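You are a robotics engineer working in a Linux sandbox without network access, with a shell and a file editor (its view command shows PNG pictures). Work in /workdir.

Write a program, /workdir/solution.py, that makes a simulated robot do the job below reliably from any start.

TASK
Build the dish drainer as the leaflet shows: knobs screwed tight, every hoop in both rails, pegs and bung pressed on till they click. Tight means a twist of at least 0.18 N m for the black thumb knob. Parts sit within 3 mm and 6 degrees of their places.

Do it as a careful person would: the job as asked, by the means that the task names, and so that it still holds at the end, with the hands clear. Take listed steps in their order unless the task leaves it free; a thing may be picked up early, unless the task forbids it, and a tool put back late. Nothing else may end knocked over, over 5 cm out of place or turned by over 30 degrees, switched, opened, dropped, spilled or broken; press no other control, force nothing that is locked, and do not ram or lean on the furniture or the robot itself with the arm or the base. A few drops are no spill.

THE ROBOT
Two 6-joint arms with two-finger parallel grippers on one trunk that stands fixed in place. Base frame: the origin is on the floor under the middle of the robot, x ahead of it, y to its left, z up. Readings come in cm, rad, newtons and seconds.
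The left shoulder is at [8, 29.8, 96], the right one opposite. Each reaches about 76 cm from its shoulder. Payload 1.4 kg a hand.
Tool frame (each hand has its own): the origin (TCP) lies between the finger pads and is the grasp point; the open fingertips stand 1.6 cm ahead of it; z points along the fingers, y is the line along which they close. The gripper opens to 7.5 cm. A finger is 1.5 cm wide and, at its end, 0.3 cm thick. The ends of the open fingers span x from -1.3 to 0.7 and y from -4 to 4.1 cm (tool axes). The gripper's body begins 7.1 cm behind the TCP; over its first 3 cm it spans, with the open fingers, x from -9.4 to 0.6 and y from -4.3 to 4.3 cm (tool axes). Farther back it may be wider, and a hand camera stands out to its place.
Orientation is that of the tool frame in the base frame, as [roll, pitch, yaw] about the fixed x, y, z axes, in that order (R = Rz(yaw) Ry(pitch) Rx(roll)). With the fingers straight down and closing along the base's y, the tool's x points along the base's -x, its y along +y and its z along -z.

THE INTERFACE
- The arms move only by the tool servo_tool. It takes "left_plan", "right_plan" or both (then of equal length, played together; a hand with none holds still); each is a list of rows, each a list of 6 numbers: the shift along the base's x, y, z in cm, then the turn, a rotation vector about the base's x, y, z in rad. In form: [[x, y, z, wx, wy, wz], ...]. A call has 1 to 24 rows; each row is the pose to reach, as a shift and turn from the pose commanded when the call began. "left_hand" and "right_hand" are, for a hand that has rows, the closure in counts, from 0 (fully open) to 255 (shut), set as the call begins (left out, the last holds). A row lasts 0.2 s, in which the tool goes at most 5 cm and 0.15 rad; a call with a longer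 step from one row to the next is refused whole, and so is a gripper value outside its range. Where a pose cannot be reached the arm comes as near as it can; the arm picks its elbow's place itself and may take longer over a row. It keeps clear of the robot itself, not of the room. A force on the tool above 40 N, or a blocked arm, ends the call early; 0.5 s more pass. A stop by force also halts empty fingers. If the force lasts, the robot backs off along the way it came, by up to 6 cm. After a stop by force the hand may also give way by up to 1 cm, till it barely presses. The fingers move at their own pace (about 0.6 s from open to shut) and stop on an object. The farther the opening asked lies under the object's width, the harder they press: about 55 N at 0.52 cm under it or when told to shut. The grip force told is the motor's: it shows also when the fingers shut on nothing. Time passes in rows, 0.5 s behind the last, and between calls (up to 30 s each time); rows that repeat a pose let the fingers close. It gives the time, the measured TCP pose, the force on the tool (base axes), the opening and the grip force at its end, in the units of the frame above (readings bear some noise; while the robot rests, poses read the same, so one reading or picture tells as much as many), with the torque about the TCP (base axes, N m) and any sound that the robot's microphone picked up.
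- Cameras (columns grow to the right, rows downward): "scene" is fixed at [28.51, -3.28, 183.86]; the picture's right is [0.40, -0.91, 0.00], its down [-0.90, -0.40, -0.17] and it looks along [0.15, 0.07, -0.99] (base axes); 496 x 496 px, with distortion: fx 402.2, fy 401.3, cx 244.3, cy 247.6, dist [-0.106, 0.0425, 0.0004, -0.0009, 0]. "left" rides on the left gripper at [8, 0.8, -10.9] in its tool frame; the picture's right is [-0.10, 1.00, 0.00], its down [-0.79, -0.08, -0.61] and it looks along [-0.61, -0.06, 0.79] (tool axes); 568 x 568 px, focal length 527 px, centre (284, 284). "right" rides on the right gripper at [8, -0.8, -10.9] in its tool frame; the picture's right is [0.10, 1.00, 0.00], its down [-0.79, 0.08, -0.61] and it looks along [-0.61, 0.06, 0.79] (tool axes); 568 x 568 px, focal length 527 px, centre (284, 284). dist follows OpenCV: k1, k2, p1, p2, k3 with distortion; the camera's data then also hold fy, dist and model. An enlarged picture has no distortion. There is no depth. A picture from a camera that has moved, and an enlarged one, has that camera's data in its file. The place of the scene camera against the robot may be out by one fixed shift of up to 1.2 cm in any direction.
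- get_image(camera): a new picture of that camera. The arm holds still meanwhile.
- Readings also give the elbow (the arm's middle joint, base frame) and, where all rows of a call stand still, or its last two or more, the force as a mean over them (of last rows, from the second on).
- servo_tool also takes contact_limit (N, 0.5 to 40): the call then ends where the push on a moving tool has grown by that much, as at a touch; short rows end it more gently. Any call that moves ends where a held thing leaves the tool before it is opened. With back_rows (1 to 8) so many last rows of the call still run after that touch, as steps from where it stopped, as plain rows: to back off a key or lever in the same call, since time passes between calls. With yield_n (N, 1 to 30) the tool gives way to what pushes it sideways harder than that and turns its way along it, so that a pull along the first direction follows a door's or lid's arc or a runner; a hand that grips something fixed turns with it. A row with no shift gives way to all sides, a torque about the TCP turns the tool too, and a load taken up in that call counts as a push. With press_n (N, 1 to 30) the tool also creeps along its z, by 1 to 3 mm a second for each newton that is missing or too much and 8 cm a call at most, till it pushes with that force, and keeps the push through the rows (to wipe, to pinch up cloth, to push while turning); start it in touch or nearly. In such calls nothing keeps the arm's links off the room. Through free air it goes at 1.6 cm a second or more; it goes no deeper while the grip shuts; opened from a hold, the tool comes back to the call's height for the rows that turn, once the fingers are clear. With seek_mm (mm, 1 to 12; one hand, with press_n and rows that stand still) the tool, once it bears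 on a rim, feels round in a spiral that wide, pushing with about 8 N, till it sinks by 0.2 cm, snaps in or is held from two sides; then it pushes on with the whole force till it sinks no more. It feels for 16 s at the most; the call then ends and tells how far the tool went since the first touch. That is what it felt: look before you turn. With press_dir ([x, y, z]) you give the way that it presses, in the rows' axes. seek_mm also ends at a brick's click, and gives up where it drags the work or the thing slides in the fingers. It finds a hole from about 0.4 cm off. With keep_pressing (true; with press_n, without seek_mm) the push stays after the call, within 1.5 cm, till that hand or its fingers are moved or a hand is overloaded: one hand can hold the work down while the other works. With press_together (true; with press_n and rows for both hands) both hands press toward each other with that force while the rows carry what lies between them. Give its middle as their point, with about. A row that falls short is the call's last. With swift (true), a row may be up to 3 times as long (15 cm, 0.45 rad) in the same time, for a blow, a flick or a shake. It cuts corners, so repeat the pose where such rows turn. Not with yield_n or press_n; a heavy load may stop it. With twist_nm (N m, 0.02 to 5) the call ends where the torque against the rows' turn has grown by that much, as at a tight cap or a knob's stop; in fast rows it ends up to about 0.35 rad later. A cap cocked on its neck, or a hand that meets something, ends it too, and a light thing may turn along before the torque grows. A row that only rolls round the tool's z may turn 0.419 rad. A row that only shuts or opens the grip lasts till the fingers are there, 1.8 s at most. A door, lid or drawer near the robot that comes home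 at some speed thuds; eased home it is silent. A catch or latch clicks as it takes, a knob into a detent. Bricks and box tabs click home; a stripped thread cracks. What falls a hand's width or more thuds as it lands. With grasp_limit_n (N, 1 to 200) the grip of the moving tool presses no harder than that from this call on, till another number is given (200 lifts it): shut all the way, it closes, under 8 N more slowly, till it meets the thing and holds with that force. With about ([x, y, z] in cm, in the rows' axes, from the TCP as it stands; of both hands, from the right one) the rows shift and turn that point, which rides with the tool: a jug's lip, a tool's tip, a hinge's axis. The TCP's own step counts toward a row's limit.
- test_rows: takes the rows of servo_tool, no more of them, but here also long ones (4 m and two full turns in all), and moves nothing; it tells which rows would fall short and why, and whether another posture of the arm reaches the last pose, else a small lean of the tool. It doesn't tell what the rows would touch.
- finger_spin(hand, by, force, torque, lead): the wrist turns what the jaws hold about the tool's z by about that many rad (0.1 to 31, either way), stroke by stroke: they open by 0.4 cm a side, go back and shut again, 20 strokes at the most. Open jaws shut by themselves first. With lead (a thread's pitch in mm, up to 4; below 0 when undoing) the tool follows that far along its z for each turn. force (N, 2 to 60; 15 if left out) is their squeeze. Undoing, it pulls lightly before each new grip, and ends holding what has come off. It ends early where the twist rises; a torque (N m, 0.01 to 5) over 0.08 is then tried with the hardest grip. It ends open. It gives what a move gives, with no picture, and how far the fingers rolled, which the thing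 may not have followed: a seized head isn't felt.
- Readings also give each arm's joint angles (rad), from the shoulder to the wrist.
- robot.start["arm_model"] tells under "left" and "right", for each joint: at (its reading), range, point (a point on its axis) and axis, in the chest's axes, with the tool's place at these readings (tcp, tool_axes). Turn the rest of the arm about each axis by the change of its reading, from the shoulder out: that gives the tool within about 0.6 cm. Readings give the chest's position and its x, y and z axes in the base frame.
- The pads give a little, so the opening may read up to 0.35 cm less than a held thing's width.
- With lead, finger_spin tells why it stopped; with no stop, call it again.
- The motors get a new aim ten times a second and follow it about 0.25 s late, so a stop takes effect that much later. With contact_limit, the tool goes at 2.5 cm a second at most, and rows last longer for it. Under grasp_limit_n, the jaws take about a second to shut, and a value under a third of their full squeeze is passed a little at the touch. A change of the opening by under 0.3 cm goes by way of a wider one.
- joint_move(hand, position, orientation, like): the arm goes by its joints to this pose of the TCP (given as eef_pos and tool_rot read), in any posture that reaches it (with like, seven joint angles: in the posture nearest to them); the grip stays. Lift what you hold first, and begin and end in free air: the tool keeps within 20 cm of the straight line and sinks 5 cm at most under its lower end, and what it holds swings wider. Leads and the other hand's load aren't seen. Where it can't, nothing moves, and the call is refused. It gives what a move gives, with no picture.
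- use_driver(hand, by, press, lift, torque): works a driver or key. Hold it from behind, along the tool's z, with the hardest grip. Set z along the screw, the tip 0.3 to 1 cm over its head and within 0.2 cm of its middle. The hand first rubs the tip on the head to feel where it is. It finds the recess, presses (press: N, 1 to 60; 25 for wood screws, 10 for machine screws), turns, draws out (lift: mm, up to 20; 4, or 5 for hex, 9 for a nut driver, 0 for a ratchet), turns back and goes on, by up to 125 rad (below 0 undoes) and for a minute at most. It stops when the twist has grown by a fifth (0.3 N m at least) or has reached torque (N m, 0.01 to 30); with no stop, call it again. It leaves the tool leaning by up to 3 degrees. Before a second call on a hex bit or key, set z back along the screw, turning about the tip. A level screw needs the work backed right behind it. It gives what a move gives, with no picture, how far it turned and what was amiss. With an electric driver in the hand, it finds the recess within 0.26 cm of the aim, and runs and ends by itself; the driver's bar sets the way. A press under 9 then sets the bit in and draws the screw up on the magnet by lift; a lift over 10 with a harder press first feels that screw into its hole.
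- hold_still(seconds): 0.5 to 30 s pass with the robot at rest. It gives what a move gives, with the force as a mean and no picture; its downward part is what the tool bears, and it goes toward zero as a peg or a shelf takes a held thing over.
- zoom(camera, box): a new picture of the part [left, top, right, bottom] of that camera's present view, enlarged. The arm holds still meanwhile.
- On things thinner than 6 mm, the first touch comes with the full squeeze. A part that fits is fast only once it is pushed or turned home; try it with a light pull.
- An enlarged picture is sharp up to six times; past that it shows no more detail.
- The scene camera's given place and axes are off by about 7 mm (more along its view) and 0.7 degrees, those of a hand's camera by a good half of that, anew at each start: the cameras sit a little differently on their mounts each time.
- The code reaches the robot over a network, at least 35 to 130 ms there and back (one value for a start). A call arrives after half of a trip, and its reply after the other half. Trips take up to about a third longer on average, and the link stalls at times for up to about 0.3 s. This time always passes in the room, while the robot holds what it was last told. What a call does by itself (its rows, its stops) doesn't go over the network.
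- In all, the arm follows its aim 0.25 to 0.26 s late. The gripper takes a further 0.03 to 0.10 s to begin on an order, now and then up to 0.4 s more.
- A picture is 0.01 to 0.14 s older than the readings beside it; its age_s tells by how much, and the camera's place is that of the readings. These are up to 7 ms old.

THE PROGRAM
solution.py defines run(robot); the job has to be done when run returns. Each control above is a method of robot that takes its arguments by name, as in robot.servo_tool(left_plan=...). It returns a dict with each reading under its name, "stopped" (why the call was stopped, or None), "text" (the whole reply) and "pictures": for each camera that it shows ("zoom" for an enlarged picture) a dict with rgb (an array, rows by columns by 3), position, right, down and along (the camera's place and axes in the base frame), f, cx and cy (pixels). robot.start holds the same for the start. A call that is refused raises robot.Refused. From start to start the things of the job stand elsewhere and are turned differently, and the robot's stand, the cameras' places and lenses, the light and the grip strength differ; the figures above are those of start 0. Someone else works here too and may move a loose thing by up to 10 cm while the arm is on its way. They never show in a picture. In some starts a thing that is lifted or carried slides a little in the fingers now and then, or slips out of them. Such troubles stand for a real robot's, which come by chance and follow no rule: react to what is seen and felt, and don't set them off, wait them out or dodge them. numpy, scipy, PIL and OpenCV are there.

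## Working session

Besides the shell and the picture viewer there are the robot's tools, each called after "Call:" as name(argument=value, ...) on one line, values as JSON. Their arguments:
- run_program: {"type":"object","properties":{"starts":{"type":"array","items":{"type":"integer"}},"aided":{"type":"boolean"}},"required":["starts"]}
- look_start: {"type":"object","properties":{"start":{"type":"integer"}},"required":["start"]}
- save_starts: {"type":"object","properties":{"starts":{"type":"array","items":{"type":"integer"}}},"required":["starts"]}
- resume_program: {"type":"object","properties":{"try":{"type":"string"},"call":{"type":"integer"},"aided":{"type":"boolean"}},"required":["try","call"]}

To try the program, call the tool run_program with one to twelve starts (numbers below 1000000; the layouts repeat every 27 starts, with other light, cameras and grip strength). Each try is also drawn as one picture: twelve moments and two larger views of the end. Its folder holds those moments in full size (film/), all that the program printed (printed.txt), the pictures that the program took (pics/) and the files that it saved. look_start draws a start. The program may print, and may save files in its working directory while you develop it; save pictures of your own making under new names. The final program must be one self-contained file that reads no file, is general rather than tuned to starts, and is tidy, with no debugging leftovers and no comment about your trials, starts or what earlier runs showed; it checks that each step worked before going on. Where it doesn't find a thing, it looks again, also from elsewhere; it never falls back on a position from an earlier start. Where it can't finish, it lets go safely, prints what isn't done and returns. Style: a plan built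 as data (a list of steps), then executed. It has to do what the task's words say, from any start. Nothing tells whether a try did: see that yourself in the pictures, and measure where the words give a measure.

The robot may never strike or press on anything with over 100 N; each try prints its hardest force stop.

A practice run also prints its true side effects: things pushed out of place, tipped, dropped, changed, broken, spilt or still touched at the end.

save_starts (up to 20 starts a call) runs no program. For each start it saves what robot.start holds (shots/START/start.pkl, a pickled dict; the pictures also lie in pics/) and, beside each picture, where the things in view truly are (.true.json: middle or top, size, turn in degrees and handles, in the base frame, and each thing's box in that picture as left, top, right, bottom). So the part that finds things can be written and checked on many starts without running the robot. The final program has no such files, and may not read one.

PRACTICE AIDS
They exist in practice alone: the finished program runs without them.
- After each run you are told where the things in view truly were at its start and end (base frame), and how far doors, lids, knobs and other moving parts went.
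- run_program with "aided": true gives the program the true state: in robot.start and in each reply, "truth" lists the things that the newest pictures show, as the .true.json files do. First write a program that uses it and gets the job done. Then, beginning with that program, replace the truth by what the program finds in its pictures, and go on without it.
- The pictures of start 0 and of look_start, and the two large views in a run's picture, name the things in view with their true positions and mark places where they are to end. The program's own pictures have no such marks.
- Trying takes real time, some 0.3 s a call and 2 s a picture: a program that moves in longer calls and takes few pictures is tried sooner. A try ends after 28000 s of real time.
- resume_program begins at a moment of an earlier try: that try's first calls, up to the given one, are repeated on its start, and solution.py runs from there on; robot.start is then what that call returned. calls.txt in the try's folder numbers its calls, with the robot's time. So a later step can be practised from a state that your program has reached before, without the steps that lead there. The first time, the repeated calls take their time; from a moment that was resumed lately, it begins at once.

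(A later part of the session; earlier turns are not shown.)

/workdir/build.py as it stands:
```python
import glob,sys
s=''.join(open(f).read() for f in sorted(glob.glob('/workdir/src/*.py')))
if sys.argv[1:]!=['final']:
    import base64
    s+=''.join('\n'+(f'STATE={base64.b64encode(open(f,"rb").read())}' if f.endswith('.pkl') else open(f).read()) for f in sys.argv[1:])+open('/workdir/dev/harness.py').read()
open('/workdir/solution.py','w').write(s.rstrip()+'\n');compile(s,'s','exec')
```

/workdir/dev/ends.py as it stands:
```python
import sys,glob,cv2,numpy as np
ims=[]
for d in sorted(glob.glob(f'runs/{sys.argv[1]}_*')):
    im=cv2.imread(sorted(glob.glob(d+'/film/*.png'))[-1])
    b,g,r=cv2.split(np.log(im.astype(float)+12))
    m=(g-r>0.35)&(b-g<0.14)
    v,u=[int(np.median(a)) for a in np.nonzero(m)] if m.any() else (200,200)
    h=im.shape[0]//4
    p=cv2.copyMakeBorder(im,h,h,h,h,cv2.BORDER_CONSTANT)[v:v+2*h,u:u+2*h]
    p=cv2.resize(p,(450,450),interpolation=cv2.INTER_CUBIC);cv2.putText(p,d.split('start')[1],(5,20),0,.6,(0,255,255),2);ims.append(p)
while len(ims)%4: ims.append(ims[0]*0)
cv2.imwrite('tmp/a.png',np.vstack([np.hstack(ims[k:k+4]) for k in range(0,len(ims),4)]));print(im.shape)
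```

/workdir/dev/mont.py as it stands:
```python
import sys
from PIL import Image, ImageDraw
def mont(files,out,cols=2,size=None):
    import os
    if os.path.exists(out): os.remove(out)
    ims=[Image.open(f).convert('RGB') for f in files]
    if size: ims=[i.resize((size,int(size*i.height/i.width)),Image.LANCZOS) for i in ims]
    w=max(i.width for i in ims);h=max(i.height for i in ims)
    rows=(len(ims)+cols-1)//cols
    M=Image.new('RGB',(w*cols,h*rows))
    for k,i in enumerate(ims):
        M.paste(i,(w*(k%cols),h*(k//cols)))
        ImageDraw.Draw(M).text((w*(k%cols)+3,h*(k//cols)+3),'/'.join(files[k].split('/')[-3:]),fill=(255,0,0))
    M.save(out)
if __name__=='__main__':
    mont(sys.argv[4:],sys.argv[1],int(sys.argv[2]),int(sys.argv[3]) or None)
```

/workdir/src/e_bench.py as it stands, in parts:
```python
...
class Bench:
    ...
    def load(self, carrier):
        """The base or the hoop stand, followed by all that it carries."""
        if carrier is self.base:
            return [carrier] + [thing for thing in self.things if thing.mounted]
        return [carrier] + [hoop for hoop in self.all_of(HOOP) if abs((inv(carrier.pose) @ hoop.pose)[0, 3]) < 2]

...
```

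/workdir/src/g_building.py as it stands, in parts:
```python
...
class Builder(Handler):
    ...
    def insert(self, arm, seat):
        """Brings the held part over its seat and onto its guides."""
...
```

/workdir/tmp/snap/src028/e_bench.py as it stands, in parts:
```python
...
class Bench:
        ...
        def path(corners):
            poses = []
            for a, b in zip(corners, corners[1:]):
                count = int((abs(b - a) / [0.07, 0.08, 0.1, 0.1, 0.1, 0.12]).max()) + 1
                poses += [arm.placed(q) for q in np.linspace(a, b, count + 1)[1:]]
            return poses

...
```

Call:
resume_program(try="046_start1043", call=295)

```text
start 1043: the program ran to its end; ended at 1286 s after 239 calls; force stops 0; side effects: none; picture: runs/051_start1043/film.png
truly, at the start (base frame, cm): drainer base middle [52.3, -4.2, 76.5], turned -90.0 degrees; beech rail middle [31.8, 0.8, 75.7], turned -90.0 degrees; beech rail middle [37.8, 0.8, 75.7], turned -90.0 degrees; wire hoop middle [35.2, 26.8, 80.2], turned -90.0 degrees; wire hoop middle [39.8, 26.8, 80.2], turned -90.0 degrees; wire hoop middle [44.4, 26.8, 80.2], turned -90.0 degrees; wire hoop middle [49.0, 26.8, 80.2], turned -90.0 degrees; wire hoop middle [53.6, 26.8, 80.2], turned -90.0 degrees; wire hoop middle [58.2, 26.7, 80.2], turned -90.0 degrees; cutlery cup middle [56.0, -31.8, 78.7], turned -120.0 degrees; cutlery divider middle [59.0, -42.2, 79.6], turned 50.0 degrees; black thumb knob middle [41.9, -27.1, 75.6], turned 25.0 degrees; black thumb knob middle [28.6, -40.2, 75.6], turned -24.0 degrees; black thumb knob middle [30.1, -27.2, 75.6], turned -68.0 degrees; black thumb knob middle [45.1, -46.2, 75.3], turned 173.0 degrees; glass peg middle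 [36.6, -45.0, 79.4], turned 38.0 degrees
truly, at the end (base frame, cm): drainer base middle [38.3, -8.7, 76.5], turned -90.0 degrees; beech rail middle [44.8, 39.4, 75.0], turned 0.0 degrees; beech rail middle [52.4, -19.9, 75.7], turned 87.0 degrees; wire hoop middle [35.2, 26.8, 80.2], turned -90.0 degrees; wire hoop middle [39.8, 26.8, 80.2], turned -90.0 degrees; wire hoop middle [44.4, 26.8, 80.2], turned -90.0 degrees; wire hoop middle [49.0, 26.8, 80.2], turned -90.0 degrees; wire hoop middle [53.6, 26.8, 80.2], turned -90.0 degrees; wire hoop middle [58.2, 26.7, 80.2], turned -90.0 degrees; cutlery cup middle [43.5, -23.3, 79.3], turned 46.0 degrees; cutlery divider middle [43.4, -23.3, 80.6], turned 90.0 degrees; black thumb knob middle [40.8, -32.8, 75.6], turned 128.0 degrees; black thumb knob middle [28.6, -40.2, 75.6], turned -24.0 degrees; black thumb knob middle [42.4, -37.3, 75.6], turned 142.0 degrees; black thumb knob middle [45.1, -46.3, 75.3], turned 173.0 degrees; glass peg middle [36.6, -45.0, 79.4], turned 38.0 degrees
The dish drainer is built.
calls 236 pics 82 sim 1285.8 real 568 cpu 123
```

```bash
cd /workdir && python build.py final; grep -v "fit#" runs/051_start1043/log.txt | grep -i -A40 "===== mount cup" | cut -c1-190
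```

```text
[165 p62 1137s] ===== mount cup 1
[165 p62 1137s] EXAMINE cup@[ 54.06 -35.62  76.22] T90
[172 p64 1158s] SET_ASIDE cup@[ 53.98 -35.6   76.2 ] T90 
[172 p64 1158s] GRASP cup@[ 53.98 -35.6   76.2 ] T90 move(right c=9.5 g=4.50 z0=[ 0.55  0.57 -0.61] to [ 50.99 -38.99  73.48] x1=[0.36 0.61 0.71])
[181 p66 1183s] PUT_DOWN right [ 50.99 -38.99  73.48]
[185 p67 1194s] LET_GO right
[187 p67 1198s]   -> True
[187 p67 1198s] EXAMINE cup@[ 50.91 -38.94  73.4 ] T1
[190 p68 1204s] GRASP cup@[ 50.96 -38.51  73.47] T0 move(right c=3.0 g=0.50 z0=[ 0.25 -0.07 -0.97] to [ 42.49 -24.34  74.1 ] x1=[-0.93 -0.24 -0.26])
[200 p71 1227s]    sight  [-0.03 -0.1   4.41] hold [-0.15  0.    0.3   0.02 -0.39 -0.01] F [1.  0.7 1.7] -0.07 
[202 p72 1230s]    sight  [-0.18 -0.03  2.39] hold [-0.22  0.01  0.33  0.03 -0.74 -0.01] F [-0.3 -0.2  1.8] -0.07 
[204 p72 1233s]    ready [-0.02 -0.03  1.51]
[206 p72 1236s]    enter True [ 0.04 -0.06  0.2 ] hold [-0.22  0.01  0.33  0.03 -0.74 -0.01] F [0.3 0.7 2.2] -0.03 
[208 p73 1237s]    sight  [ 0.03 -0.03  0.02] hold [-0.18  0.01  0.31  0.03 -0.46 -0.01] F [-1.3  0.2  0.2] -0.03 
[208 p73 1237s] LET_GO right
[211 p74 1241s] INSPECT cup@[ 42.44 -24.43  74.05] T1  v95
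[211 p74 1241s]   -> [-0.01 -0.   -0.02 -0.03 -0.05 -0.01]
[211 p74 1241s] CHECKPOINT 211 mount cup 1
[211 p74 1241s] ===== mount divider 1
[211 p74 1241s] EXAMINE divider@[ 57.62 -43.36  73.27] T0
[214 p75 1246s] GRASP divider@[ 57.77 -43.35  73.29] T0 move(right c=12.8 g=0.75 z0=[ 0.25  0.28 -0.92] to [ 42.47 -24.2   74.3 ] x1=[0.   0.92 0.38])
[224 p78 1264s]    sight  [-0.21 -0.26 10.56] hold [ 0.12  0.01  0.34 -0.02  0.52  0.  ] F [ 6.4 -1.3  0.5] -0.05 
[226 p79 1266s]    sight  [-0.03 -0.13  9.01] hold [ 0.12  0.    0.34 -0.02  0.46  0.01] F [-0.3  0.2  1.8] -0.01 
[228 p79 1270s]    ready [ 0.04 -0.1   8.19]
[230 p79 1273s]    enter True [0.13 0.04 6.31] hold [ 0.12  0.    0.34 -0.02  0.46  0.01] F [-1.   0.4  1.9] -0.06 
[232 p80 1278s]    sight  [ 0.02 -0.12  0.11] hold [ 0.12  0.    0.34 -0.02  0.46  0.01] F [ 2.8 -0.9  6. ] 0.03 
[232 p80 1278s] LET_GO right
[235 p81 1282s] INSPECT divider@[ 42.55 -24.09  74.39] T0  v102
[235 p81 1282s]   -> [ 0.   -0.01  0.06  0.53  0.12 -0.04]
[235 p81 1282s] CHECKPOINT 235 mount divider 1
[235 p81 1282s] ===== take the hands away
[236 p81 1286s] CHECKPOINT 236 take the hands away
```

```bash
cd /workdir && python build.py final && cp solution.py tmp/snap/final052.py && cp -r src tmp/snap/src052 && diff tmp/snap/final044.py solution.py; awk 'length>120' solution.py | wc -l; python -m pyflakes solution.py 2>&1 | head
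```

```text
271a272,277
>     def spots(self, points, size):
>         """How much the picture is darkened at each point by spots that are smaller than size."""
>         width = int(size * self.f / norm(points - self.eye, axis=1).mean()) | 1
>         image = cv2.morphologyEx(self.cue("light"), cv2.MORPH_BLACKHAT, np.ones((width, width), np.uint8))
>         return self.sample(image, self.project(points)[None])[0]
> 
662a669
> CUP_HOLES = np.vstack([circle(2.9, row + z, count=144) for row in (3.0, 4.4, 5.8) for z in (-0.15, 0, 0.15)])
1546a1554,1567
>     def find_mouth(self, cup, views):
>         """The ends of a lying cup look alike; the mouth is the one that the rows of holes are nearer to."""
>         bodies, reverse = self.bodies(cup), turn(np.pi * X, CUP.middle)
> 
>         def holes(view, T):
>             points = apply(T, CUP_HOLES)
>             facing = (unit(apply(inv(T), view.eye) - CUP_HOLES) * unit(CUP_HOLES * [1, 1, 0])).sum(1) > 0.35
>             seen = facing & self.in_sight(view, points, bodies)
>             return view.spots(points, 0.9)[seen].sum() / (seen.sum() + 50)
> 
>         matches = [self.match(CUP, cup.pose, view, bodies, 0.35) for view in views]
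>         if sum(m.support ** 2 * (holes(m.view, m.pose) - holes(m.view, m.pose @ reverse)) for m in matches) < 0:
>             cup.pose = cup.pose @ reverse
> 
1566a1588,1589
>                 if part is CUP and abs(thing.pose[2, 2]) < 0.5:
>                     self.find_mouth(thing, [earlier[0].view, view])
1630a1654,1666
>     def check_lengthwise(self, rail, view):
>         """A rail that was moved along its length keeps its sides, and may keep most holes, where they were."""
>         def merit(found):
>             return found.support + found.lengthwise
> 
>         bodies = self.bodies(rail)
>         guesses = [rail.pose @ pose(X * along) for along in sorted(range(-11, 12), key=abs)]
>         fits = [fit(RAIL, T, [view], (0.3, 0.1, 0.1, 0.5, 0.15, 0.8), bodies, T) for T in guesses]
>         best = max(fits, key=merit)
>         if merit(best) > max(merit(fits[0]) + 0.25, 1.2):
>             rail.pose = best.pose
>             raise Trouble("the rail has moved along its length")
> 
1646a1683,1684
>         if thing.shape is RAIL and found.upright:
>             self.check_lengthwise(thing, view)
0
python3.13: No module named pyflakes
```

Call:
run_program(starts=[1043,416,1046,1047,1048,1049,1050,1051,1052,1053,1054,1055])

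```text
start 1043: the program ran to its end; ended at 2123 s after 1030 calls; force stops 0; side effects: none; picture: runs/052_start1043/film.png
truly, at the start (base frame, cm): drainer base middle [52.3, -4.2, 76.5], turned -90.0 degrees; beech rail middle [31.8, 0.8, 75.7], turned -90.0 degrees; beech rail middle [37.8, 0.8, 75.7], turned -90.0 degrees; wire hoop middle [35.2, 26.8, 80.2], turned -90.0 degrees; wire hoop middle [39.8, 26.8, 80.2], turned -90.0 degrees; wire hoop middle [44.4, 26.8, 80.2], turned -90.0 degrees; wire hoop middle [49.0, 26.8, 80.2], turned -90.0 degrees; wire hoop middle [53.6, 26.8, 80.2], turned -90.0 degrees; wire hoop middle [58.2, 26.7, 80.2], turned -90.0 degrees; cutlery cup middle [56.0, -31.8, 78.7], turned -120.0 degrees; cutlery divider middle [59.0, -42.2, 79.6], turned 50.0 degrees; black thumb knob middle [41.9, -27.1, 75.6], turned 25.0 degrees; black thumb knob middle [28.6, -40.2, 75.6], turned -24.0 degrees; black thumb knob middle [30.1, -27.2, 75.6], turned -68.0 degrees; black thumb knob middle [45.1, -46.2, 75.3], turned 173.0 degrees; glass peg middle [36.6, -45.0, 79.4], turned 38.0 degrees
truly, at the end (base frame, cm): drainer base middle [40.5, -8.6, 76.5], turned -91.0 degrees; beech rail middle [35.7, -3.0, 76.3], turned -92.0 degrees; beech rail middle [45.6, -3.3, 76.3], turned -91.0 degrees; wire hoop middle [40.4, -10.7, 80.4], turned 178.0 degrees; wire hoop middle [40.6, -7.6, 80.4], turned 179.0 degrees; wire hoop middle [40.7, -4.6, 80.4], turned 179.0 degrees; wire hoop middle [40.7, -1.6, 80.4], turned 179.0 degrees; wire hoop middle [40.8, 1.4, 80.4], turned 179.0 degrees; wire hoop middle [40.9, 4.5, 80.4], turned 178.0 degrees; cutlery cup middle [45.3, -23.4, 79.3], turned -108.0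 degrees; cutlery divider middle [45.2, -23.4, 80.6], turned 88.0 degrees; black thumb knob middle [45.4, -14.8, 78.2], turned 79.0 degrees; black thumb knob middle [36.0, 8.5, 78.2], turned 89.0 degrees; black thumb knob middle [46.0, 8.2, 78.2], turned 100.0 degrees; black thumb knob middle [35.4, -14.5, 78.2], turned -92.0 degrees; glass peg middle [34.4, -19.3, 80.0], turned 140.0 degrees
mount bung 1: the bung has moved
The dish drainer is built.

start 416: the program ran to its end; ended at 2223 s after 1079 calls; force stops 0; side effects: none; picture: runs/052_start416/film.png
truly, at the start (base frame, cm): drainer base middle [52.0, 6.0, 76.5], turned -90.0 degrees; beech rail middle [31.5, 11.0, 75.7], turned -90.0 degrees; beech rail middle [37.5, 11.0, 75.7], turned -90.0 degrees; wire hoop middle [34.8, 37.0, 80.2], turned -90.0 degrees; wire hoop middle [39.4, 37.0, 80.2], turned -90.0 degrees; wire hoop middle [44.0, 37.0, 80.2], turned -90.0 degrees; wire hoop middle [48.6, 37.0, 80.2], turned -90.0 degrees; wire hoop middle [53.2, 37.0, 80.2], turned -90.0 degrees; wire hoop middle [57.8, 37.0, 80.2], turned -90.0 degrees; cutlery cup middle [50.1, -41.8, 78.0], turned 39.0 degrees; cutlery divider middle [48.7, -23.1, 79.6], turned -105.0 degrees; black thumb knob middle [41.4, -28.8, 75.6], turned -76.0 degrees; black thumb knob middle [35.4, -30.2, 75.6], turned 100.0 degrees; black thumb knob middle [36.3, -39.8, 74.9], turned -61.0 degrees; black thumb knob middle [26.9, 1.2, 75.2], turned -83.0 degrees; glass peg middle [32.7, -15.5, 79.4], turned -120.0 degrees
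truly, at the end (base frame, cm): drainer base middle [35.9, 2.4, 76.5], turned -93.0 degrees; beech rail middle [41.1, 7.7, 76.3], turned -93.0 degrees; beech rail middle [31.1, 8.1, 76.3], turned -93.0 degrees; wire hoop middle [35.8, 0.4, 80.4], turned 178.0 degrees; wire hoop middle [35.9, 3.5, 80.4], turned 178.0 degrees; wire hoop middle [36.0, 6.5, 80.4], turned 178.0 degrees; wire hoop middle [36.2, 9.2, 80.4], turned 177.0 degrees; wire hoop middle [36.3, 12.5, 80.4], turned 178.0 degrees; wire hoop middle [36.5, 15.5, 80.4], turned 178.0 degrees; cutlery cup middle [40.4, -12.5, 79.3], turned 83.0 degrees; cutlery divider middle [40.3, -12.6, 80.6], turned -92.0 degrees; black thumb knob middle [30.6, -3.4, 78.2], turned -43.0 degrees; black thumb knob middle [31.6, 19.6, 78.2], turned -174.0 degrees; black thumb knob middle [40.6, -3.9, 78.2], turned 14.0 degrees; black thumb knob middle [41.6, 19.1, 78.2], turned -79.0 degrees; glass peg middle [29.6, -8.2, 80.0], turned -76.0 degrees
The dish drainer is built.

start 1046: the program ran to its end; ended at 2188 s after 1053 calls; force stops 0; side effects: none; picture: runs/052_start1046/film.png
truly, at the start (base frame, cm): drainer base middle [57.0, -4.0, 76.5], turned -90.0 degrees; beech rail middle [36.5, 1.0, 75.7], turned -90.0 degrees; beech rail middle [42.5, 1.0, 75.7], turned -90.0 degrees; wire hoop middle [39.8, 27.0, 80.2], turned -90.0 degrees; wire hoop middle [44.4, 27.0, 80.2], turned -90.0 degrees; wire hoop middle [49.0, 27.0, 80.2], turned -90.0 degrees; wire hoop middle [53.6, 27.0, 80.2], turned -90.0 degrees; wire hoop middle [58.2, 27.0, 80.2], turned -90.0 degrees; wire hoop middle [62.8, 27.0, 80.2], turned -90.0 degrees; cutlery cup middle [54.1, -44.5, 78.7], turned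 -141.0 degrees; cutlery divider middle [38.9, -49.8, 75.9], turned -40.0 degrees; black thumb knob middle [42.6, -24.6, 75.6], turned 78.0 degrees; black thumb knob middle [63.3, -31.5, 75.6], turned 116.0 degrees; black thumb knob middle [53.9, -36.0, 75.6], turned -169.0 degrees; black thumb knob middle [33.5, -43.9, 75.6], turned -45.0 degrees; glass peg middle [34.1, -31.3, 79.4], turned 105.0 degrees
truly, at the end (base frame, cm): drainer base middle [41.1, -7.2, 76.5], turned -89.0 degrees; beech rail middle [36.0, -1.8, 76.3], turned -89.0 degrees; beech rail middle [46.0, -1.6, 76.3], turned -89.0 degrees; wire hoop middle [41.1, -9.1, 80.4], turned -179.0 degrees; wire hoop middle [41.1, -6.1, 80.4], turned -179.0 degrees; wire hoop middle [41.0, -3.2, 80.4], turned -179.0 degrees; wire hoop middle [41.0, -0.1, 80.4], turned -179.0 degrees; wire hoop middle [40.9, 2.9, 80.4], turned -179.0 degrees; wire hoop middle [40.9, 5.9, 80.4], turned -179.0 degrees; cutlery cup middle [46.5, -21.8, 79.3], turned -110.0 degrees; cutlery divider middle [46.4, -21.9, 80.6], turned -178.0 degrees; black thumb knob middle [45.8, 9.8, 78.2], turned 98.0 degrees; black thumb knob middle [36.2, -13.3, 78.2], turned -99.0 degrees; black thumb knob middle [46.2, -13.2, 78.2], turned -113.0 degrees; black thumb knob middle [35.8, 9.7, 78.2], turned 48.0 degrees; glass peg middle [41.3, -18.0, 80.0], turned 166.0 degrees
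The dish drainer is built.

start 1047: the program ran to its end; ended at 2215 s after 1100 calls; force stops 0; side effects: none; picture: runs/052_start1047/film.png
truly, at the start (base frame, cm): drainer base middle [57.4, -4.8, 76.5], turned -89.0 degrees; beech rail middle [35.5, -5.7, 75.7], turned -101.0 degrees; beech rail middle [44.5, -15.2, 75.7], turned -86.0 degrees; wire hoop middle [39.8, 26.0, 80.2], turned -89.0 degrees; wire hoop middle [44.4, 26.0, 80.2], turned -89.0 degrees; wire hoop middle [49.0, 26.1, 80.2], turned -89.0 degrees; wire hoop middle [53.6, 26.1, 80.2], turned -89.0 degrees; wire hoop middle [58.2, 26.2, 80.2], turned -89.0 degrees; wire hoop middle [62.8, 26.3, 80.2], turned -89.0 degrees; cutlery cup middle [64.7, -36.4, 78.7], turned -177.0 degrees; cutlery divider middle [48.3, -44.2, 79.6], turned 97.0 degrees; black thumb knob middle [56.3, -29.5, 75.6], turned -179.0 degrees; black thumb knob middle [40.4, -32.2, 75.6], turned 74.0 degrees; black thumb knob middle [48.0, -58.2, 74.9], turned 124.0 degrees; black thumb knob middle [34.4, -50.8, 74.9], turned -111.0 degrees; glass peg middle [55.9, -34.2, 79.4], turned -78.0 degrees
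truly, at the end (base frame, cm): drainer base middle [41.1, -4.9, 76.5], turned -88.0 degrees; beech rail middle [45.9, 0.8, 76.3], turned -88.0 degrees; beech rail middle [36.0, 0.4, 76.3], turned -88.0 degrees; wire hoop middle [41.2, -6.8, 80.4], turned -177.0 degrees; wire hoop middle [41.1, -3.8, 80.4], turned -177.0 degrees; wire hoop middle [41.0, -0.9, 80.4], turned -177.0 degrees; wire hoop middle [40.9, 2.0, 80.4], turned -177.0 degrees; wire hoop middle [40.7, 5.2, 80.4], turned -177.0 degrees; wire hoop middle [40.6, 8.0, 80.4], turned -177.0 degrees; cutlery cup middle [46.8, -19.3, 79.3], turned -175.0 degrees; cutlery divider middle [46.7, -19.4, 80.6], turned 92.0 degrees; black thumb knob middle [35.5, 11.9, 78.2], turned -162.0 degrees; black thumb knob middle [45.5, 12.2, 78.2], turned 113.0 degrees; black thumb knob middle [36.4, -11.1, 78.2], turned 33.0 degrees; black thumb knob middle [46.4, -10.7, 78.2], turned 33.0 degrees; glass peg middle [35.8, -15.9, 80.0], turned -62.0 degrees
bring the base within reach: the rail has moved
The dish drainer is built.

start 1048: the program ran to its end; ended at 2210 s after 1062 calls; force stops 0; side effects: none; picture: runs/052_start1048/film.png
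truly, at the start (base frame, cm): drainer base middle [52.1, 7.5, 76.5], turned -89.0 degrees; beech rail middle [30.1, 17.1, 75.7], turned -73.0 degrees; beech rail middle [37.5, 12.4, 75.7], turned -89.0 degrees; wire hoop middle [34.6, 38.4, 80.2], turned -89.0 degrees; wire hoop middle [39.2, 38.4, 80.2], turned -89.0 degrees; wire hoop middle [43.8, 38.5, 80.2], turned -89.0 degrees; wire hoop middle [48.4, 38.5, 80.2], turned -89.0 degrees; wire hoop middle [53.0, 38.5, 80.2], turned -89.0 degrees; wire hoop middle [57.6, 38.6, 80.2], turned -89.0 degrees; cutlery cup middle [65.7, -21.8, 78.5], turned 175.0 degrees; cutlery divider middle [31.8, -7.5, 79.6], turned 97.0 degrees; black thumb knob middle [29.8, -21.9, 75.6], turned 177.0 degrees; black thumb knob middle [42.6, -29.7, 75.6], turned 1.0 degrees; black thumb knob middle [28.7, -26.4, 75.6], turned -77.0 degrees; black thumb knob middle [53.2, -21.2, 75.6], turned -74.0 degrees; glass peg middle [40.7, -36.7, 78.7], turned -108.0 degrees
truly, at the end (base frame, cm): drainer base middle [37.5, 5.9, 76.5], turned -95.0 degrees; beech rail middle [32.9, 11.8, 76.3], turned -95.0 degrees; beech rail middle [42.9, 11.0, 76.3], turned -95.0 degrees; wire hoop middle [37.3, 4.0, 80.4], turned 176.0 degrees; wire hoop middle [37.6, 7.0, 80.4], turned 176.0 degrees; wire hoop middle [37.8, 10.0, 80.4], turned 176.0 degrees; wire hoop middle [38.1, 13.0, 80.4], turned 176.0 degrees; wire hoop middle [38.3, 15.9, 80.4], turned 176.0 degrees; wire hoop middle [38.6, 19.0, 80.4], turned 176.0 degrees; cutlery cup middle [41.4, -9.1, 79.3], turned -85.0 degrees; cutlery divider middle [41.4, -9.2, 80.6], turned 85.0 degrees; black thumb knob middle [43.8, 22.5, 78.2], turned -154.0 degrees; black thumb knob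 middle [32.0, 0.3, 78.2], turned 140.0 degrees; black thumb knob middle [33.8, 23.3, 78.2], turned 166.0 degrees; black thumb knob middle [42.0, -0.5, 78.2], turned -57.0 degrees; glass peg middle [30.8, -4.4, 80.0], turned -24.0 degrees
The dish drainer is built.

start 1049: the program ran to its end; ended at 2427 s after 1182 calls; force stops 1, the hardest at 52 N; side effects: none; picture: runs/052_start1049/film.png
truly, at the start (base frame, cm): drainer base middle [57.0, 1.0, 76.5], turned -90.0 degrees; beech rail middle [33.4, 13.0, 75.7], turned -89.0 degrees; beech rail middle [41.7, 6.9, 75.7], turned -85.0 degrees; wire hoop middle [39.8, 32.0, 80.2], turned -90.0 degrees; wire hoop middle [44.4, 32.0, 80.2], turned -90.0 degrees; wire hoop middle [49.0, 32.0, 80.2], turned -90.0 degrees; wire hoop middle [53.6, 32.0, 80.2], turned -90.0 degrees; wire hoop middle [58.2, 32.0, 80.2], turned -90.0 degrees; wire hoop middle [62.8, 32.0, 80.2], turned -90.0 degrees; cutlery cup middle [65.8, -29.7, 78.7], turned -100.0 degrees; cutlery divider middle [35.3, -47.2, 78.9], turned 87.0 degrees; black thumb knob middle [43.4, -48.7, 74.9], turned -100.0 degrees; black thumb knob middle [39.4, -33.2, 75.6], turned -14.0 degrees; black thumb knob middle [44.0, -18.6, 75.6], turned -55.0 degrees; black thumb knob middle [37.6, -11.2, 75.6], turned -177.0 degrees; glass peg middle [42.3, -24.3, 79.4], turned -19.0 degrees
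truly, at the end (base frame, cm): drainer base middle [40.4, -4.5, 76.5], turned -93.0 degrees; beech rail middle [35.7, 1.3, 76.3], turned -93.0 degrees; beech rail middle [45.6, 0.8, 76.3], turned -93.0 degrees; wire hoop middle [40.3, -6.4, 80.4], turned 177.0 degrees; wire hoop middle [40.4, -3.4, 80.4], turned 177.0 degrees; wire hoop middle [40.6, -0.4, 80.4], turned 177.0 degrees; wire hoop middle [40.7, 2.6, 80.4], turned 177.0 degrees; wire hoop middle [40.9, 5.6, 80.4], turned 177.0 degrees; wire hoop middle [41.0, 8.5, 80.4], turned 177.0 degrees; cutlery cup middle [44.7, -19.3, 79.3], turned -74.0 degrees; cutlery divider middle [44.6, -19.4, 80.6], turned 177.0 degrees; black thumb knob middle [45.0, -10.7, 78.2], turned 178.0 degrees; black thumb knob middle [46.3, 12.2, 78.2], turned 34.0 degrees; black thumb knob middle [35.0, -10.2, 78.2], turned 51.0 degrees; black thumb knob middle [36.3, 12.8, 78.2], turned -140.0 degrees; glass peg middle [39.8, -15.3, 80.0], turned 24.0 degrees
mount bung 1: the right arm was stopped: out of reach
mount bung 1: the right arm was stopped: stopped in row 11 (right hand): the force on the tool passed its limit at 52 N (the readings are from after the stop) (hand on the robot's body); the commanded pose is now the measured one
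mount divider 1: the divider has moved
The dish drainer is built.

start 1050: the program ran to its end; ended at 2523 s after 1268 calls; force stops 0; side effects: none; picture: runs/052_start1050/film.png
truly, at the start (base frame, cm): drainer base middle [57.0, 11.0, 76.5], turned -90.0 degrees; beech rail middle [36.5, 16.0, 75.7], turned -90.0 degrees; beech rail middle [43.3, 15.2, 75.7], turned 84.0 degrees; wire hoop middle [39.8, 42.0, 80.2], turned -90.0 degrees; wire hoop middle [44.4, 42.0, 80.2], turned -90.0 degrees; wire hoop middle [49.0, 42.0, 80.2], turned -90.0 degrees; wire hoop middle [53.6, 42.0, 80.2], turned -90.0 degrees; wire hoop middle [58.2, 42.0, 80.2], turned -90.0 degrees; wire hoop middle [62.8, 42.0, 80.2], turned -90.0 degrees; cutlery cup middle [54.5, -16.8, 78.7], turned -140.0 degrees; cutlery divider middle [55.1, -35.1, 75.9], turned 14.0 degrees; black thumb knob middle [43.2, -27.2, 75.6], turned -75.0 degrees; black thumb knob middle [39.8, -2.2, 75.6], turned 124.0 degrees; black thumb knob middle [31.2, -6.9, 74.9], turned 174.0 degrees; black thumb knob middle [33.2, -30.7, 75.0], turned -139.0 degrees; glass peg middle [44.9, -19.0, 79.4], turned -120.0 degrees
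truly, at the end (base frame, cm): drainer base middle [39.9, 12.3, 76.5], turned -91.0 degrees; beech rail middle [45.0, 17.6, 76.3], turned -92.0 degrees; beech rail middle [35.0, 17.9, 76.3], turned 89.0 degrees; wire hoop middle [39.9, 10.3, 80.4], turned 179.0 degrees; wire hoop middle [39.9, 13.4, 80.4], turned 179.0 degrees; wire hoop middle [40.0, 16.4, 80.4], turned 179.0 degrees; wire hoop middle [40.1, 19.4, 80.4], turned 179.0 degrees; wire hoop middle [40.1, 22.4, 80.4], turned 178.0 degrees; wire hoop middle [40.2, 25.4, 80.4], turned 178.0 degrees; cutlery cup middle [44.7, -2.5, 79.3], turned -126.0 degrees; cutlery divider middle [44.7, -2.4, 80.6], turned 88.0 degrees; black thumb knob middle [44.8, 6.1, 78.2], turned -34.0 degrees; black thumb knob middle [34.8, 6.4, 78.2], turned 158.0 degrees; black thumb knob middle [45.3, 29.1, 78.2], turned 163.0 degrees; black thumb knob middle [35.3, 29.4, 78.2], turned -75.0 degrees; glass peg middle [39.6, 1.5, 80.0], turned -91.0 degrees
mount divider 1: the right arm was stopped: stopped in row 15 (right hand): the held thing left the tool; the commanded pose is now the measured one
The dish drainer is built.

start 1051: the program ran to its end; ended at 2251 s after 1074 calls; force stops 0; side effects: none; picture: runs/052_start1051/film.png
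truly, at the start (base frame, cm): drainer base middle [46.5, -7.9, 76.5], turned -89.0 degrees; beech rail middle [22.3, -21.5, 75.6], turned 84.0 degrees; beech rail middle [31.9, -3.1, 75.7], turned -89.0 degrees; wire hoop middle [28.9, 22.9, 80.2], turned -89.0 degrees; wire hoop middle [33.5, 22.9, 80.2], turned -89.0 degrees; wire hoop middle [38.1, 23.0, 80.2], turned -89.0 degrees; wire hoop middle [42.7, 23.1, 80.2], turned -89.0 degrees; wire hoop middle [47.3, 23.1, 80.2], turned -89.0 degrees; wire hoop middle [51.9, 23.2, 80.2], turned -89.0 degrees; cutlery cup middle [49.7, -33.1, 78.7], turned 179.0 degrees; cutlery divider middle [57.2, -43.3, 79.6], turned 111.0 degrees; black thumb knob middle [48.9, -45.5, 75.6], turned 24.0 degrees; black thumb knob middle [25.9, -48.2, 75.6], turned 13.0 degrees; black thumb knob middle [36.2, -34.1, 75.6], turned -26.0 degrees; glass peg middle [64.2, -36.9, 78.7], turned 157.0 degrees; glass peg middle [36.3, -44.4, 79.4], turned 149.0 degrees
truly, at the end (base frame, cm): drainer base middle [41.3, -8.0, 76.5], turned -87.0 degrees; beech rail middle [46.0, -2.3, 76.3], turned -87.0 degrees; beech rail middle [36.0, -2.8, 76.3], turned -87.0 degrees; wire hoop middle [41.4, -10.0, 80.4], turned 3.0 degrees; wire hoop middle [41.3, -7.0, 80.4], turned -177.0 degrees; wire hoop middle [41.1, -3.9, 80.4], turned -177.0 degrees; wire hoop middle [41.0, -0.9, 80.4], turned -177.0 degrees; wire hoop middle [40.8, 2.1, 80.4], turned -177.0 degrees; wire hoop middle [40.7, 5.1, 80.4], turned -177.0 degrees; cutlery cup middle [47.2, -22.3, 79.3], turned -147.0 degrees; cutlery divider middle [47.1, -22.4, 80.6], turned 93.0 degrees; black thumb knob middle [46.6, -13.7, 78.2], turned -118.0 degrees; black thumb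 knob middle [35.5, 8.8, 78.2], turned 92.0 degrees; black thumb knob middle [45.5, 9.2, 78.2], turned -21.0 degrees; black thumb knob middle [36.6, -14.2, 78.2], turned 176.0 degrees; glass peg middle [36.3, -24.7, 80.0], turned 175.0 degrees
The dish drainer is built.

start 1052: the program ran to its end; ended at 2096 s after 1042 calls; force stops 0; side effects: none; picture: runs/052_start1052/film.png
truly, at the start (base frame, cm): drainer base middle [57.0, -9.0, 76.5], turned -90.0 degrees; beech rail middle [36.5, -4.0, 75.7], turned -90.0 degrees; beech rail middle [31.0, -17.1, 75.0], turned 92.0 degrees; wire hoop middle [39.8, 22.0, 80.2], turned -90.0 degrees; wire hoop middle [44.4, 22.0, 80.2], turned -90.0 degrees; wire hoop middle [49.0, 22.0, 80.2], turned -90.0 degrees; wire hoop middle [53.6, 22.0, 80.2], turned -90.0 degrees; wire hoop middle [58.2, 22.0, 80.2], turned -90.0 degrees; wire hoop middle [62.8, 22.0, 80.2], turned -90.0 degrees; cutlery cup middle [64.0, -39.8, 78.7], turned 166.0 degrees; cutlery divider middle [54.0, -49.5, 79.6], turned -152.0 degrees; black thumb knob middle [42.7, -24.3, 75.6], turned -108.0 degrees; black thumb knob middle [40.4, -44.8, 75.6], turned 9.0 degrees; black thumb knob middle [71.1, -35.1, 74.9], turned 93.0 degrees; black thumb knob middle [31.8, -35.7, 75.0], turned 177.0 degrees; glass peg middle [63.4, -48.6, 79.4], turned 84.0 degrees
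truly, at the end (base frame, cm): drainer base middle [40.7, -8.9, 76.5], turned -89.0 degrees; beech rail middle [35.6, -3.5, 76.3], turned -89.0 degrees; beech rail middle [45.6, -3.3, 76.3], turned 91.0 degrees; wire hoop middle [40.7, -10.9, 80.4], turned -179.0 degrees; wire hoop middle [40.7, -7.8, 80.4], turned -179.0 degrees; wire hoop middle [40.6, -4.8, 80.4], turned -179.0 degrees; wire hoop middle [40.6, -2.0, 80.4], turned -179.0 degrees; wire hoop middle [40.5, 1.2, 80.4], turned -179.0 degrees; wire hoop middle [40.6, 4.2, 80.4], turned -179.0 degrees; cutlery cup middle [46.1, -23.4, 79.3], turned -117.0 degrees; cutlery divider middle [46.0, -23.4, 80.6], turned -179.0 degrees; black thumb knob middle [35.5, 8.0, 78.2], turned -29.0 degrees; black thumb knob middle [45.8, -14.8, 78.2], turned 145.0 degrees; black thumb knob middle [35.8, -15.0, 78.2], turned 4.0 degrees; black thumb knob middle [45.5, 8.2, 78.2], turned 160.0 degrees; glass peg middle [35.1, -25.5, 80.0], turned 145.0 degrees
The dish drainer is built.

start 1053: the program ran to its end; ended at 2167 s after 1114 calls; force stops 0; side effects: none; picture: runs/052_start1053/film.png
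truly, at the start (base frame, cm): drainer base middle [57.0, 11.0, 76.5], turned -90.0 degrees; beech rail middle [31.1, 25.7, 75.0], turned 91.0 degrees; beech rail middle [41.0, 13.6, 75.7], turned 106.0 degrees; wire hoop middle [39.8, 42.0, 80.2], turned -90.0 degrees; wire hoop middle [44.4, 42.0, 80.2], turned -90.0 degrees; wire hoop middle [49.0, 42.0, 80.2], turned -90.0 degrees; wire hoop middle [53.6, 42.0, 80.2], turned -90.0 degrees; wire hoop middle [58.2, 42.0, 80.2], turned -90.0 degrees; wire hoop middle [62.8, 42.0, 80.2], turned -90.0 degrees; cutlery cup middle [60.5, -24.4, 78.7], turned -116.0 degrees; cutlery divider middle [48.8, -37.4, 78.9], turned 144.0 degrees; black thumb knob middle [44.8, -13.2, 75.6], turned -120.0 degrees; black thumb knob middle [34.0, -15.4, 75.6], turned 89.0 degrees; black thumb knob middle [56.9, -31.3, 75.0], turned -179.0 degrees; black thumb knob middle [38.8, -19.2, 75.6], turned 41.0 degrees; glass peg middle [33.9, -24.7, 79.4], turned 9.0 degrees
truly, at the end (base frame, cm): drainer base middle [39.6, 11.4, 76.5], turned -92.0 degrees; beech rail middle [34.8, 17.1, 76.3], turned 88.0 degrees; beech rail middle [44.8, 16.8, 76.3], turned 88.0 degrees; wire hoop middle [39.6, 9.6, 80.4], turned 178.0 degrees; wire hoop middle [39.6, 12.5, 80.4], turned 179.0 degrees; wire hoop middle [39.7, 15.5, 80.4], turned 179.0 degrees; wire hoop middle [39.8, 18.7, 80.4], turned 178.0 degrees; wire hoop middle [39.9, 21.7, 80.4], turned 178.0 degrees; wire hoop middle [40.0, 24.6, 80.4], turned 178.0 degrees; cutlery cup middle [44.3, -3.4, 79.3], turned -102.0 degrees; cutlery divider middle [44.3, -3.5, 80.6], turned 178.0 degrees; black thumb knob middle [45.2, 28.2, 78.2], turned 99.0 degrees; black thumb knob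 middle [34.4, 5.6, 78.2], turned -26.0 degrees; black thumb knob middle [44.4, 5.2, 78.2], turned -78.0 degrees; glass peg middle [33.5, 0.8, 80.0], turned 67.0 degrees; glass peg middle [39.3, 0.6, 80.0], turned 16.0 degrees
mount rail 2: the rail has moved
The dish drainer is built.

start 1054: the program ran to its end; ended at 2246 s after 1152 calls; force stops 0; side effects: none; picture: runs/052_start1054/film.png
truly, at the start (base frame, cm): drainer base middle [57.0, 11.0, 76.5], turned -90.0 degrees; beech rail middle [36.5, 16.0, 75.7], turned -90.0 degrees; beech rail middle [42.5, 16.0, 75.7], turned -90.0 degrees; wire hoop middle [39.8, 42.0, 80.2], turned -90.0 degrees; wire hoop middle [44.4, 42.0, 80.2], turned -90.0 degrees; wire hoop middle [49.0, 42.0, 80.2], turned -90.0 degrees; wire hoop middle [53.6, 42.0, 80.2], turned -90.0 degrees; wire hoop middle [58.2, 42.0, 80.2], turned -90.0 degrees; wire hoop middle [62.8, 42.0, 80.2], turned -90.0 degrees; cutlery cup middle [50.2, -28.5, 78.7], turned 69.0 degrees; cutlery divider middle [40.1, -17.3, 79.6], turned -80.0 degrees; black thumb knob middle [44.0, 0.1, 75.6], turned 155.0 degrees; black thumb knob middle [43.2, -26.5, 75.6], turned -113.0 degrees; black thumb knob middle [40.8, -32.4, 74.9], turned -110.0 degrees; black thumb knob middle [39.2, -8.9, 75.6], turned 57.0 degrees; glass peg middle [33.5, -24.4, 79.4], turned -169.0 degrees
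truly, at the end (base frame, cm): drainer base middle [39.6, 12.9, 76.5], turned -91.0 degrees; beech rail middle [44.6, 18.3, 76.3], turned -91.0 degrees; beech rail middle [34.6, 18.5, 76.3], turned -91.0 degrees; wire hoop middle [39.5, 11.1, 80.4], turned 179.0 degrees; wire hoop middle [39.6, 14.0, 80.4], turned 179.0 degrees; wire hoop middle [39.6, 17.0, 80.4], turned 179.0 degrees; wire hoop middle [39.6, 20.1, 80.4], turned 179.0 degrees; wire hoop middle [39.7, 23.0, 80.4], turned 179.0 degrees; wire hoop middle [39.7, 26.0, 80.4], turned 179.0 degrees; cutlery cup middle [44.5, -1.8, 79.3], turned 98.0 degrees; cutlery divider middle [44.4, -1.9, 80.6], turned -91.0 degrees; black thumb knob middle [34.8, 30.0, 78.2], turned 94.0 degrees; black thumb knob middle [44.8, 29.8, 78.2], turned -121.0 degrees; black thumb knob middle [44.4, 6.8, 78.2], turned 71.0 degrees; black thumb knob middle [34.4, 7.0, 78.2], turned -158.0 degrees; glass peg middle [33.5, 2.2, 80.0], turned 175.0 degrees
The dish drainer is built.

start 1055: the program ran to its end; ended at 2332 s after 1108 calls; force stops 0; side effects: none; picture: runs/052_start1055/film.png
truly, at the start (base frame, cm): drainer base middle [60.9, 3.4, 76.5], turned -90.0 degrees; beech rail middle [37.4, 12.8, 75.7], turned -96.0 degrees; beech rail middle [46.4, 8.4, 75.7], turned -90.0 degrees; wire hoop middle [43.7, 34.4, 80.2], turned -90.0 degrees; wire hoop middle [48.3, 34.4, 80.2], turned -90.0 degrees; wire hoop middle [52.9, 34.4, 80.2], turned -90.0 degrees; wire hoop middle [57.5, 34.4, 80.2], turned -90.0 degrees; wire hoop middle [62.1, 34.4, 80.2], turned -90.0 degrees; wire hoop middle [66.7, 34.4, 80.2], turned -90.0 degrees; cutlery cup middle [74.4, -25.9, 78.5],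 turned -151.0 degrees; cutlery divider middle [61.3, -28.5, 79.6], turned 41.0 degrees; black thumb knob middle [48.0, -15.6, 75.6], turned -17.0 degrees; black thumb knob middle [43.2, -18.2, 75.6], turned 16.0 degrees; black thumb knob middle [37.6, -11.5, 75.6], turned -84.0 degrees; black thumb knob middle [54.9, -19.8, 75.6], turned -169.0 degrees; glass peg middle [38.5, -31.6, 79.4], turned -58.0 degrees
truly, at the end (base frame, cm): drainer base middle [44.4, -5.6, 76.5], turned -95.0 degrees; beech rail middle [39.9, 0.4, 76.3], turned -95.0 degrees; beech rail middle [49.8, -0.5, 76.3], turned -95.0 degrees; wire hoop middle [44.3, -7.6, 80.4], turned 176.0 degrees; wire hoop middle [44.5, -4.7, 80.4], turned 176.0 degrees; wire hoop middle [44.8, -1.5, 80.4], turned 176.0 degrees; wire hoop middle [45.0, 1.5, 80.4], turned 176.0 degrees; wire hoop middle [45.2, 4.5, 80.4], turned 176.0 degrees; wire hoop middle [45.5, 7.4, 80.4], turned 176.0 degrees; cutlery cup middle [48.3, -20.5, 79.3], turned -96.0 degrees; cutlery divider middle [48.3, -20.6, 80.6], turned -95.0 degrees; black thumb knob middle [39.0, -11.1, 78.2], turned 104.0 degrees; black thumb knob middle [48.9, -12.0, 78.2], turned 179.0 degrees; black thumb knob middle [40.8, 11.8, 78.2], turned -38.0 degrees; black thumb knob middle [50.8, 11.0, 78.2], turned -47.0 degrees; glass peg middle [43.5, -16.3, 80.0], turned -17.0 degrees
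The dish drainer is built.
```

```bash
cd /workdir && python dev/ends.py 052; grep -n joint_move runs/052_start1049/calls.txt | tr '\n' ';'; python - <<'E'
import glob,json,sys
sys.path.insert(0,'dev')
from mont import mont
d='runs/052_start1049'
calls=[l.split() for l in open(d+'/calls.txt')]
calls=[c for c in calls if c[3] in('get_image','zoom')]
fs=sorted([f for f in glob.glob(d+'/pics/*.json') if '/000_' not in f],key=lambda f:int(f.split('/')[-1].split('_')[0]))
sel=[(c,f) for c,f in zip(calls,fs) if 730<int(c[0])<900]
for c,f in sel: j=json.load(open(f));print(c[:2],f[-16:],j.get('position'),j.get('along'))
mont([f[:-4]+'png' for c,f in sel],'tmp/b.png',8,240)
E
```

```text
(400, 640, 3)
1:1 0.8 s joint_move;3:3 4.7 s joint_move;9:9 12.9 s joint_move;50:50 111.9 s joint_move;113:113 281.6 s joint_move;117:117 288.9 s joint_move;121:121 297.6 s joint_move;125:125 309.9 s joint_move;142:142 360.6 s joint_move;156:156 377.2 s joint_move;160:160 384.9 s joint_move;164:164 393.3 s joint_move;168:168 400.6 s joint_move;172:172 409.2 s joint_move;178:178 421.2 s joint_move;185:185 438.3 s joint_move;191:191 451.2 s joint_move;197:197 467.8 s joint_move;201:201 476.1 s joint_move;238:238 561.6 s joint_move;324:324 745.4 s joint_move;375:375 836.4 s joint_move;400:400 888.5 s joint_move;478:478 1042.7 s joint_move;485:485 1054.5 s joint_move;503:503 1093.3 s joint_move;580:580 1245.4 s joint_move;588:588 1258.1 s joint_move;691:691 1474.7 s joint_move;782:782 1668.0 s joint_move;799:799 1702.2 s joint_move;816:816 1747.6 s joint_move;864:864 1848.8 s joint_move;869:869 1858.3 s joint_move;973:973 2037.5 s joint_move;1027:1027 2131.5 s joint_move;1112:1112 2297.5 s joint_move;1134:1134 2336.8 s joint_move;1157:1157 2380.2 s joint_move;1179:1179 2420.7 s joint_move;['733',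 '1562.0'] s/793_right.json [44.66, -14.28, 90.12] [-0.6299, 0.176, -0.7565]
['739', '1573.6'] s/800_right.json [44.64, -14.23, 90.2] [-0.6266, 0.1772, -0.7589]
['744', '1584.4'] s/805_right.json [44.54, -14.28, 90.16] [-0.6261, 0.1767, -0.7595]
['750', '1595.9'] s/811_right.json [44.53, -14.27, 90.19] [-0.6258, 0.1761, -0.7598]
['756', '1607.5'] s/817_right.json [44.5, -14.2, 90.15] [-0.6253, 0.1768, -0.7601]
['761', '1618.0'] s/822_right.json [44.53, -14.19, 90.15] [-0.6227, 0.1795, -0.7616]
['766', '1631.5'] s/827_right.json [44.41, -14.07, 89.98] [-0.6327, 0.1778, -0.7537]
['772', '1647.2'] s/833_right.json [44.22, -14.25, 90.13] [-0.6234, 0.1887, -0.7588]
['778', '1661.1'] s/840_right.json [44.14, -14.13, 90.02] [-0.627, 0.1891, -0.7558]
['787', '1674.4'] s/849_right.json [33.31, -17.36, 96.16] [0.2379, 0.4795, -0.8446]
['790', '1681.2'] s/852_right.json [28.48, -47.35, 90.69] [0.1414, 0.8124, -0.5657]
['793', '1688.3'] s/855_right.json [23.27, -18.45, 91.09] [0.484, -0.6397, -0.5971]
['797', '1699.8'] s/859_right.json [19.06, -32.51, 84.38] [0.9408, 0.0473, -0.3355]
['807', '1716.0'] s/869_right.json [41.82, -42.63, 96.9] [-0.0892, 0.8929, -0.4414]
['809', '1722.2'] s/871_right.json [24.83, -44.62, 90.66] [0.2497, 0.7105, -0.6579]
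['812', '1733.7'] s/874_right.json [30.42, -13.42, 87.12] [0.1005, -0.92, -0.3787]
['823', '1759.3'] s/886_right.json [29.7, -39.36, 98.55] [0.2211, 0.8054, -0.5498]
['825', '1765.4'] s/888_right.json [33.49, -49.16, 88.57] [-0.0933, 0.8875, -0.4511]
['828', '1774.2'] s/891_right.json [30.6, -15.54, 90.8] [0.1406, -0.8111, -0.5677]
['831', '1782.7'] s/894_right.json [20.43, -31.98, 89.04] [0.7844, 0.0574, -0.6177]
['833', '1786.3'] s/896_right.json [20.43, -32.46, 85.03] [0.7827, 0.051, -0.6203]
['839', '1800.7'] s/902_right.json [36.19, -31.23, 92.71] [-0.0683, -0.0069, -0.9977]
['846', '1815.5'] s/909_right.json [28.04, -16.84, 90.27] [0.4099, -0.7385, -0.5353]
['850', '1824.8'] s/913_right.json [35.19, -39.34, 93.13] [-0.01, 0.5797, -0.8148]
['852', '1828.4'] s/915_right.json [35.14, -39.22, 89.05] [-0.0089, 0.5804, -0.8143]
['857', '1837.0'] s/921_right.json [32.16, -24.15, 93.79] [0.4943, 0.1777, -0.8509]
['859', '1839.7'] s/923_right.json [32.15, -24.14, 92.3] [0.4906, 0.1748, -0.8536]
['866', '1851.5'] s/930_right.json [32.22, -24.19, 94.22] [0.5063, 0.1829, -0.8427]
['871', '1860.6'] cs/935_left.json [16.19, 30.81, 105.84] [0.8188, -0.0117, -0.5741]
['874', '1867.0'] cs/938_left.json [31.75, 22.46, 97.8] [0.3927, 0.6968, -0.6001]
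['876', '1870.7'] cs/940_left.json [33.59, 22.67, 94.13] [0.3883, 0.6887, -0.6123]
['882', '1883.3'] cs/946_left.json [31.71, -0.42, 99.16] [0.6707, -0.4001, -0.6247]
['884', '1886.5'] cs/948_left.json [31.38, -0.58, 97.69] [0.6697, -0.4063, -0.6216]
['890', '1894.9'] cs/954_left.json [31.23, -0.92, 94.65] [0.6779, -0.4088, -0.6111]
['893', '1899.6'] cs/957_left.json [31.46, 0.53, 98.36] [0.6819, -0.3995, -0.6127]
['896', '1906.5'] cs/960_left.json [29.64, 11.85, 104.57] [0.5289, 0.6474, -0.5488]
['899', '1912.5'] cs/963_left.json [36.09, 24.5, 99.16] [0.4192, 0.5769, -0.701]
```

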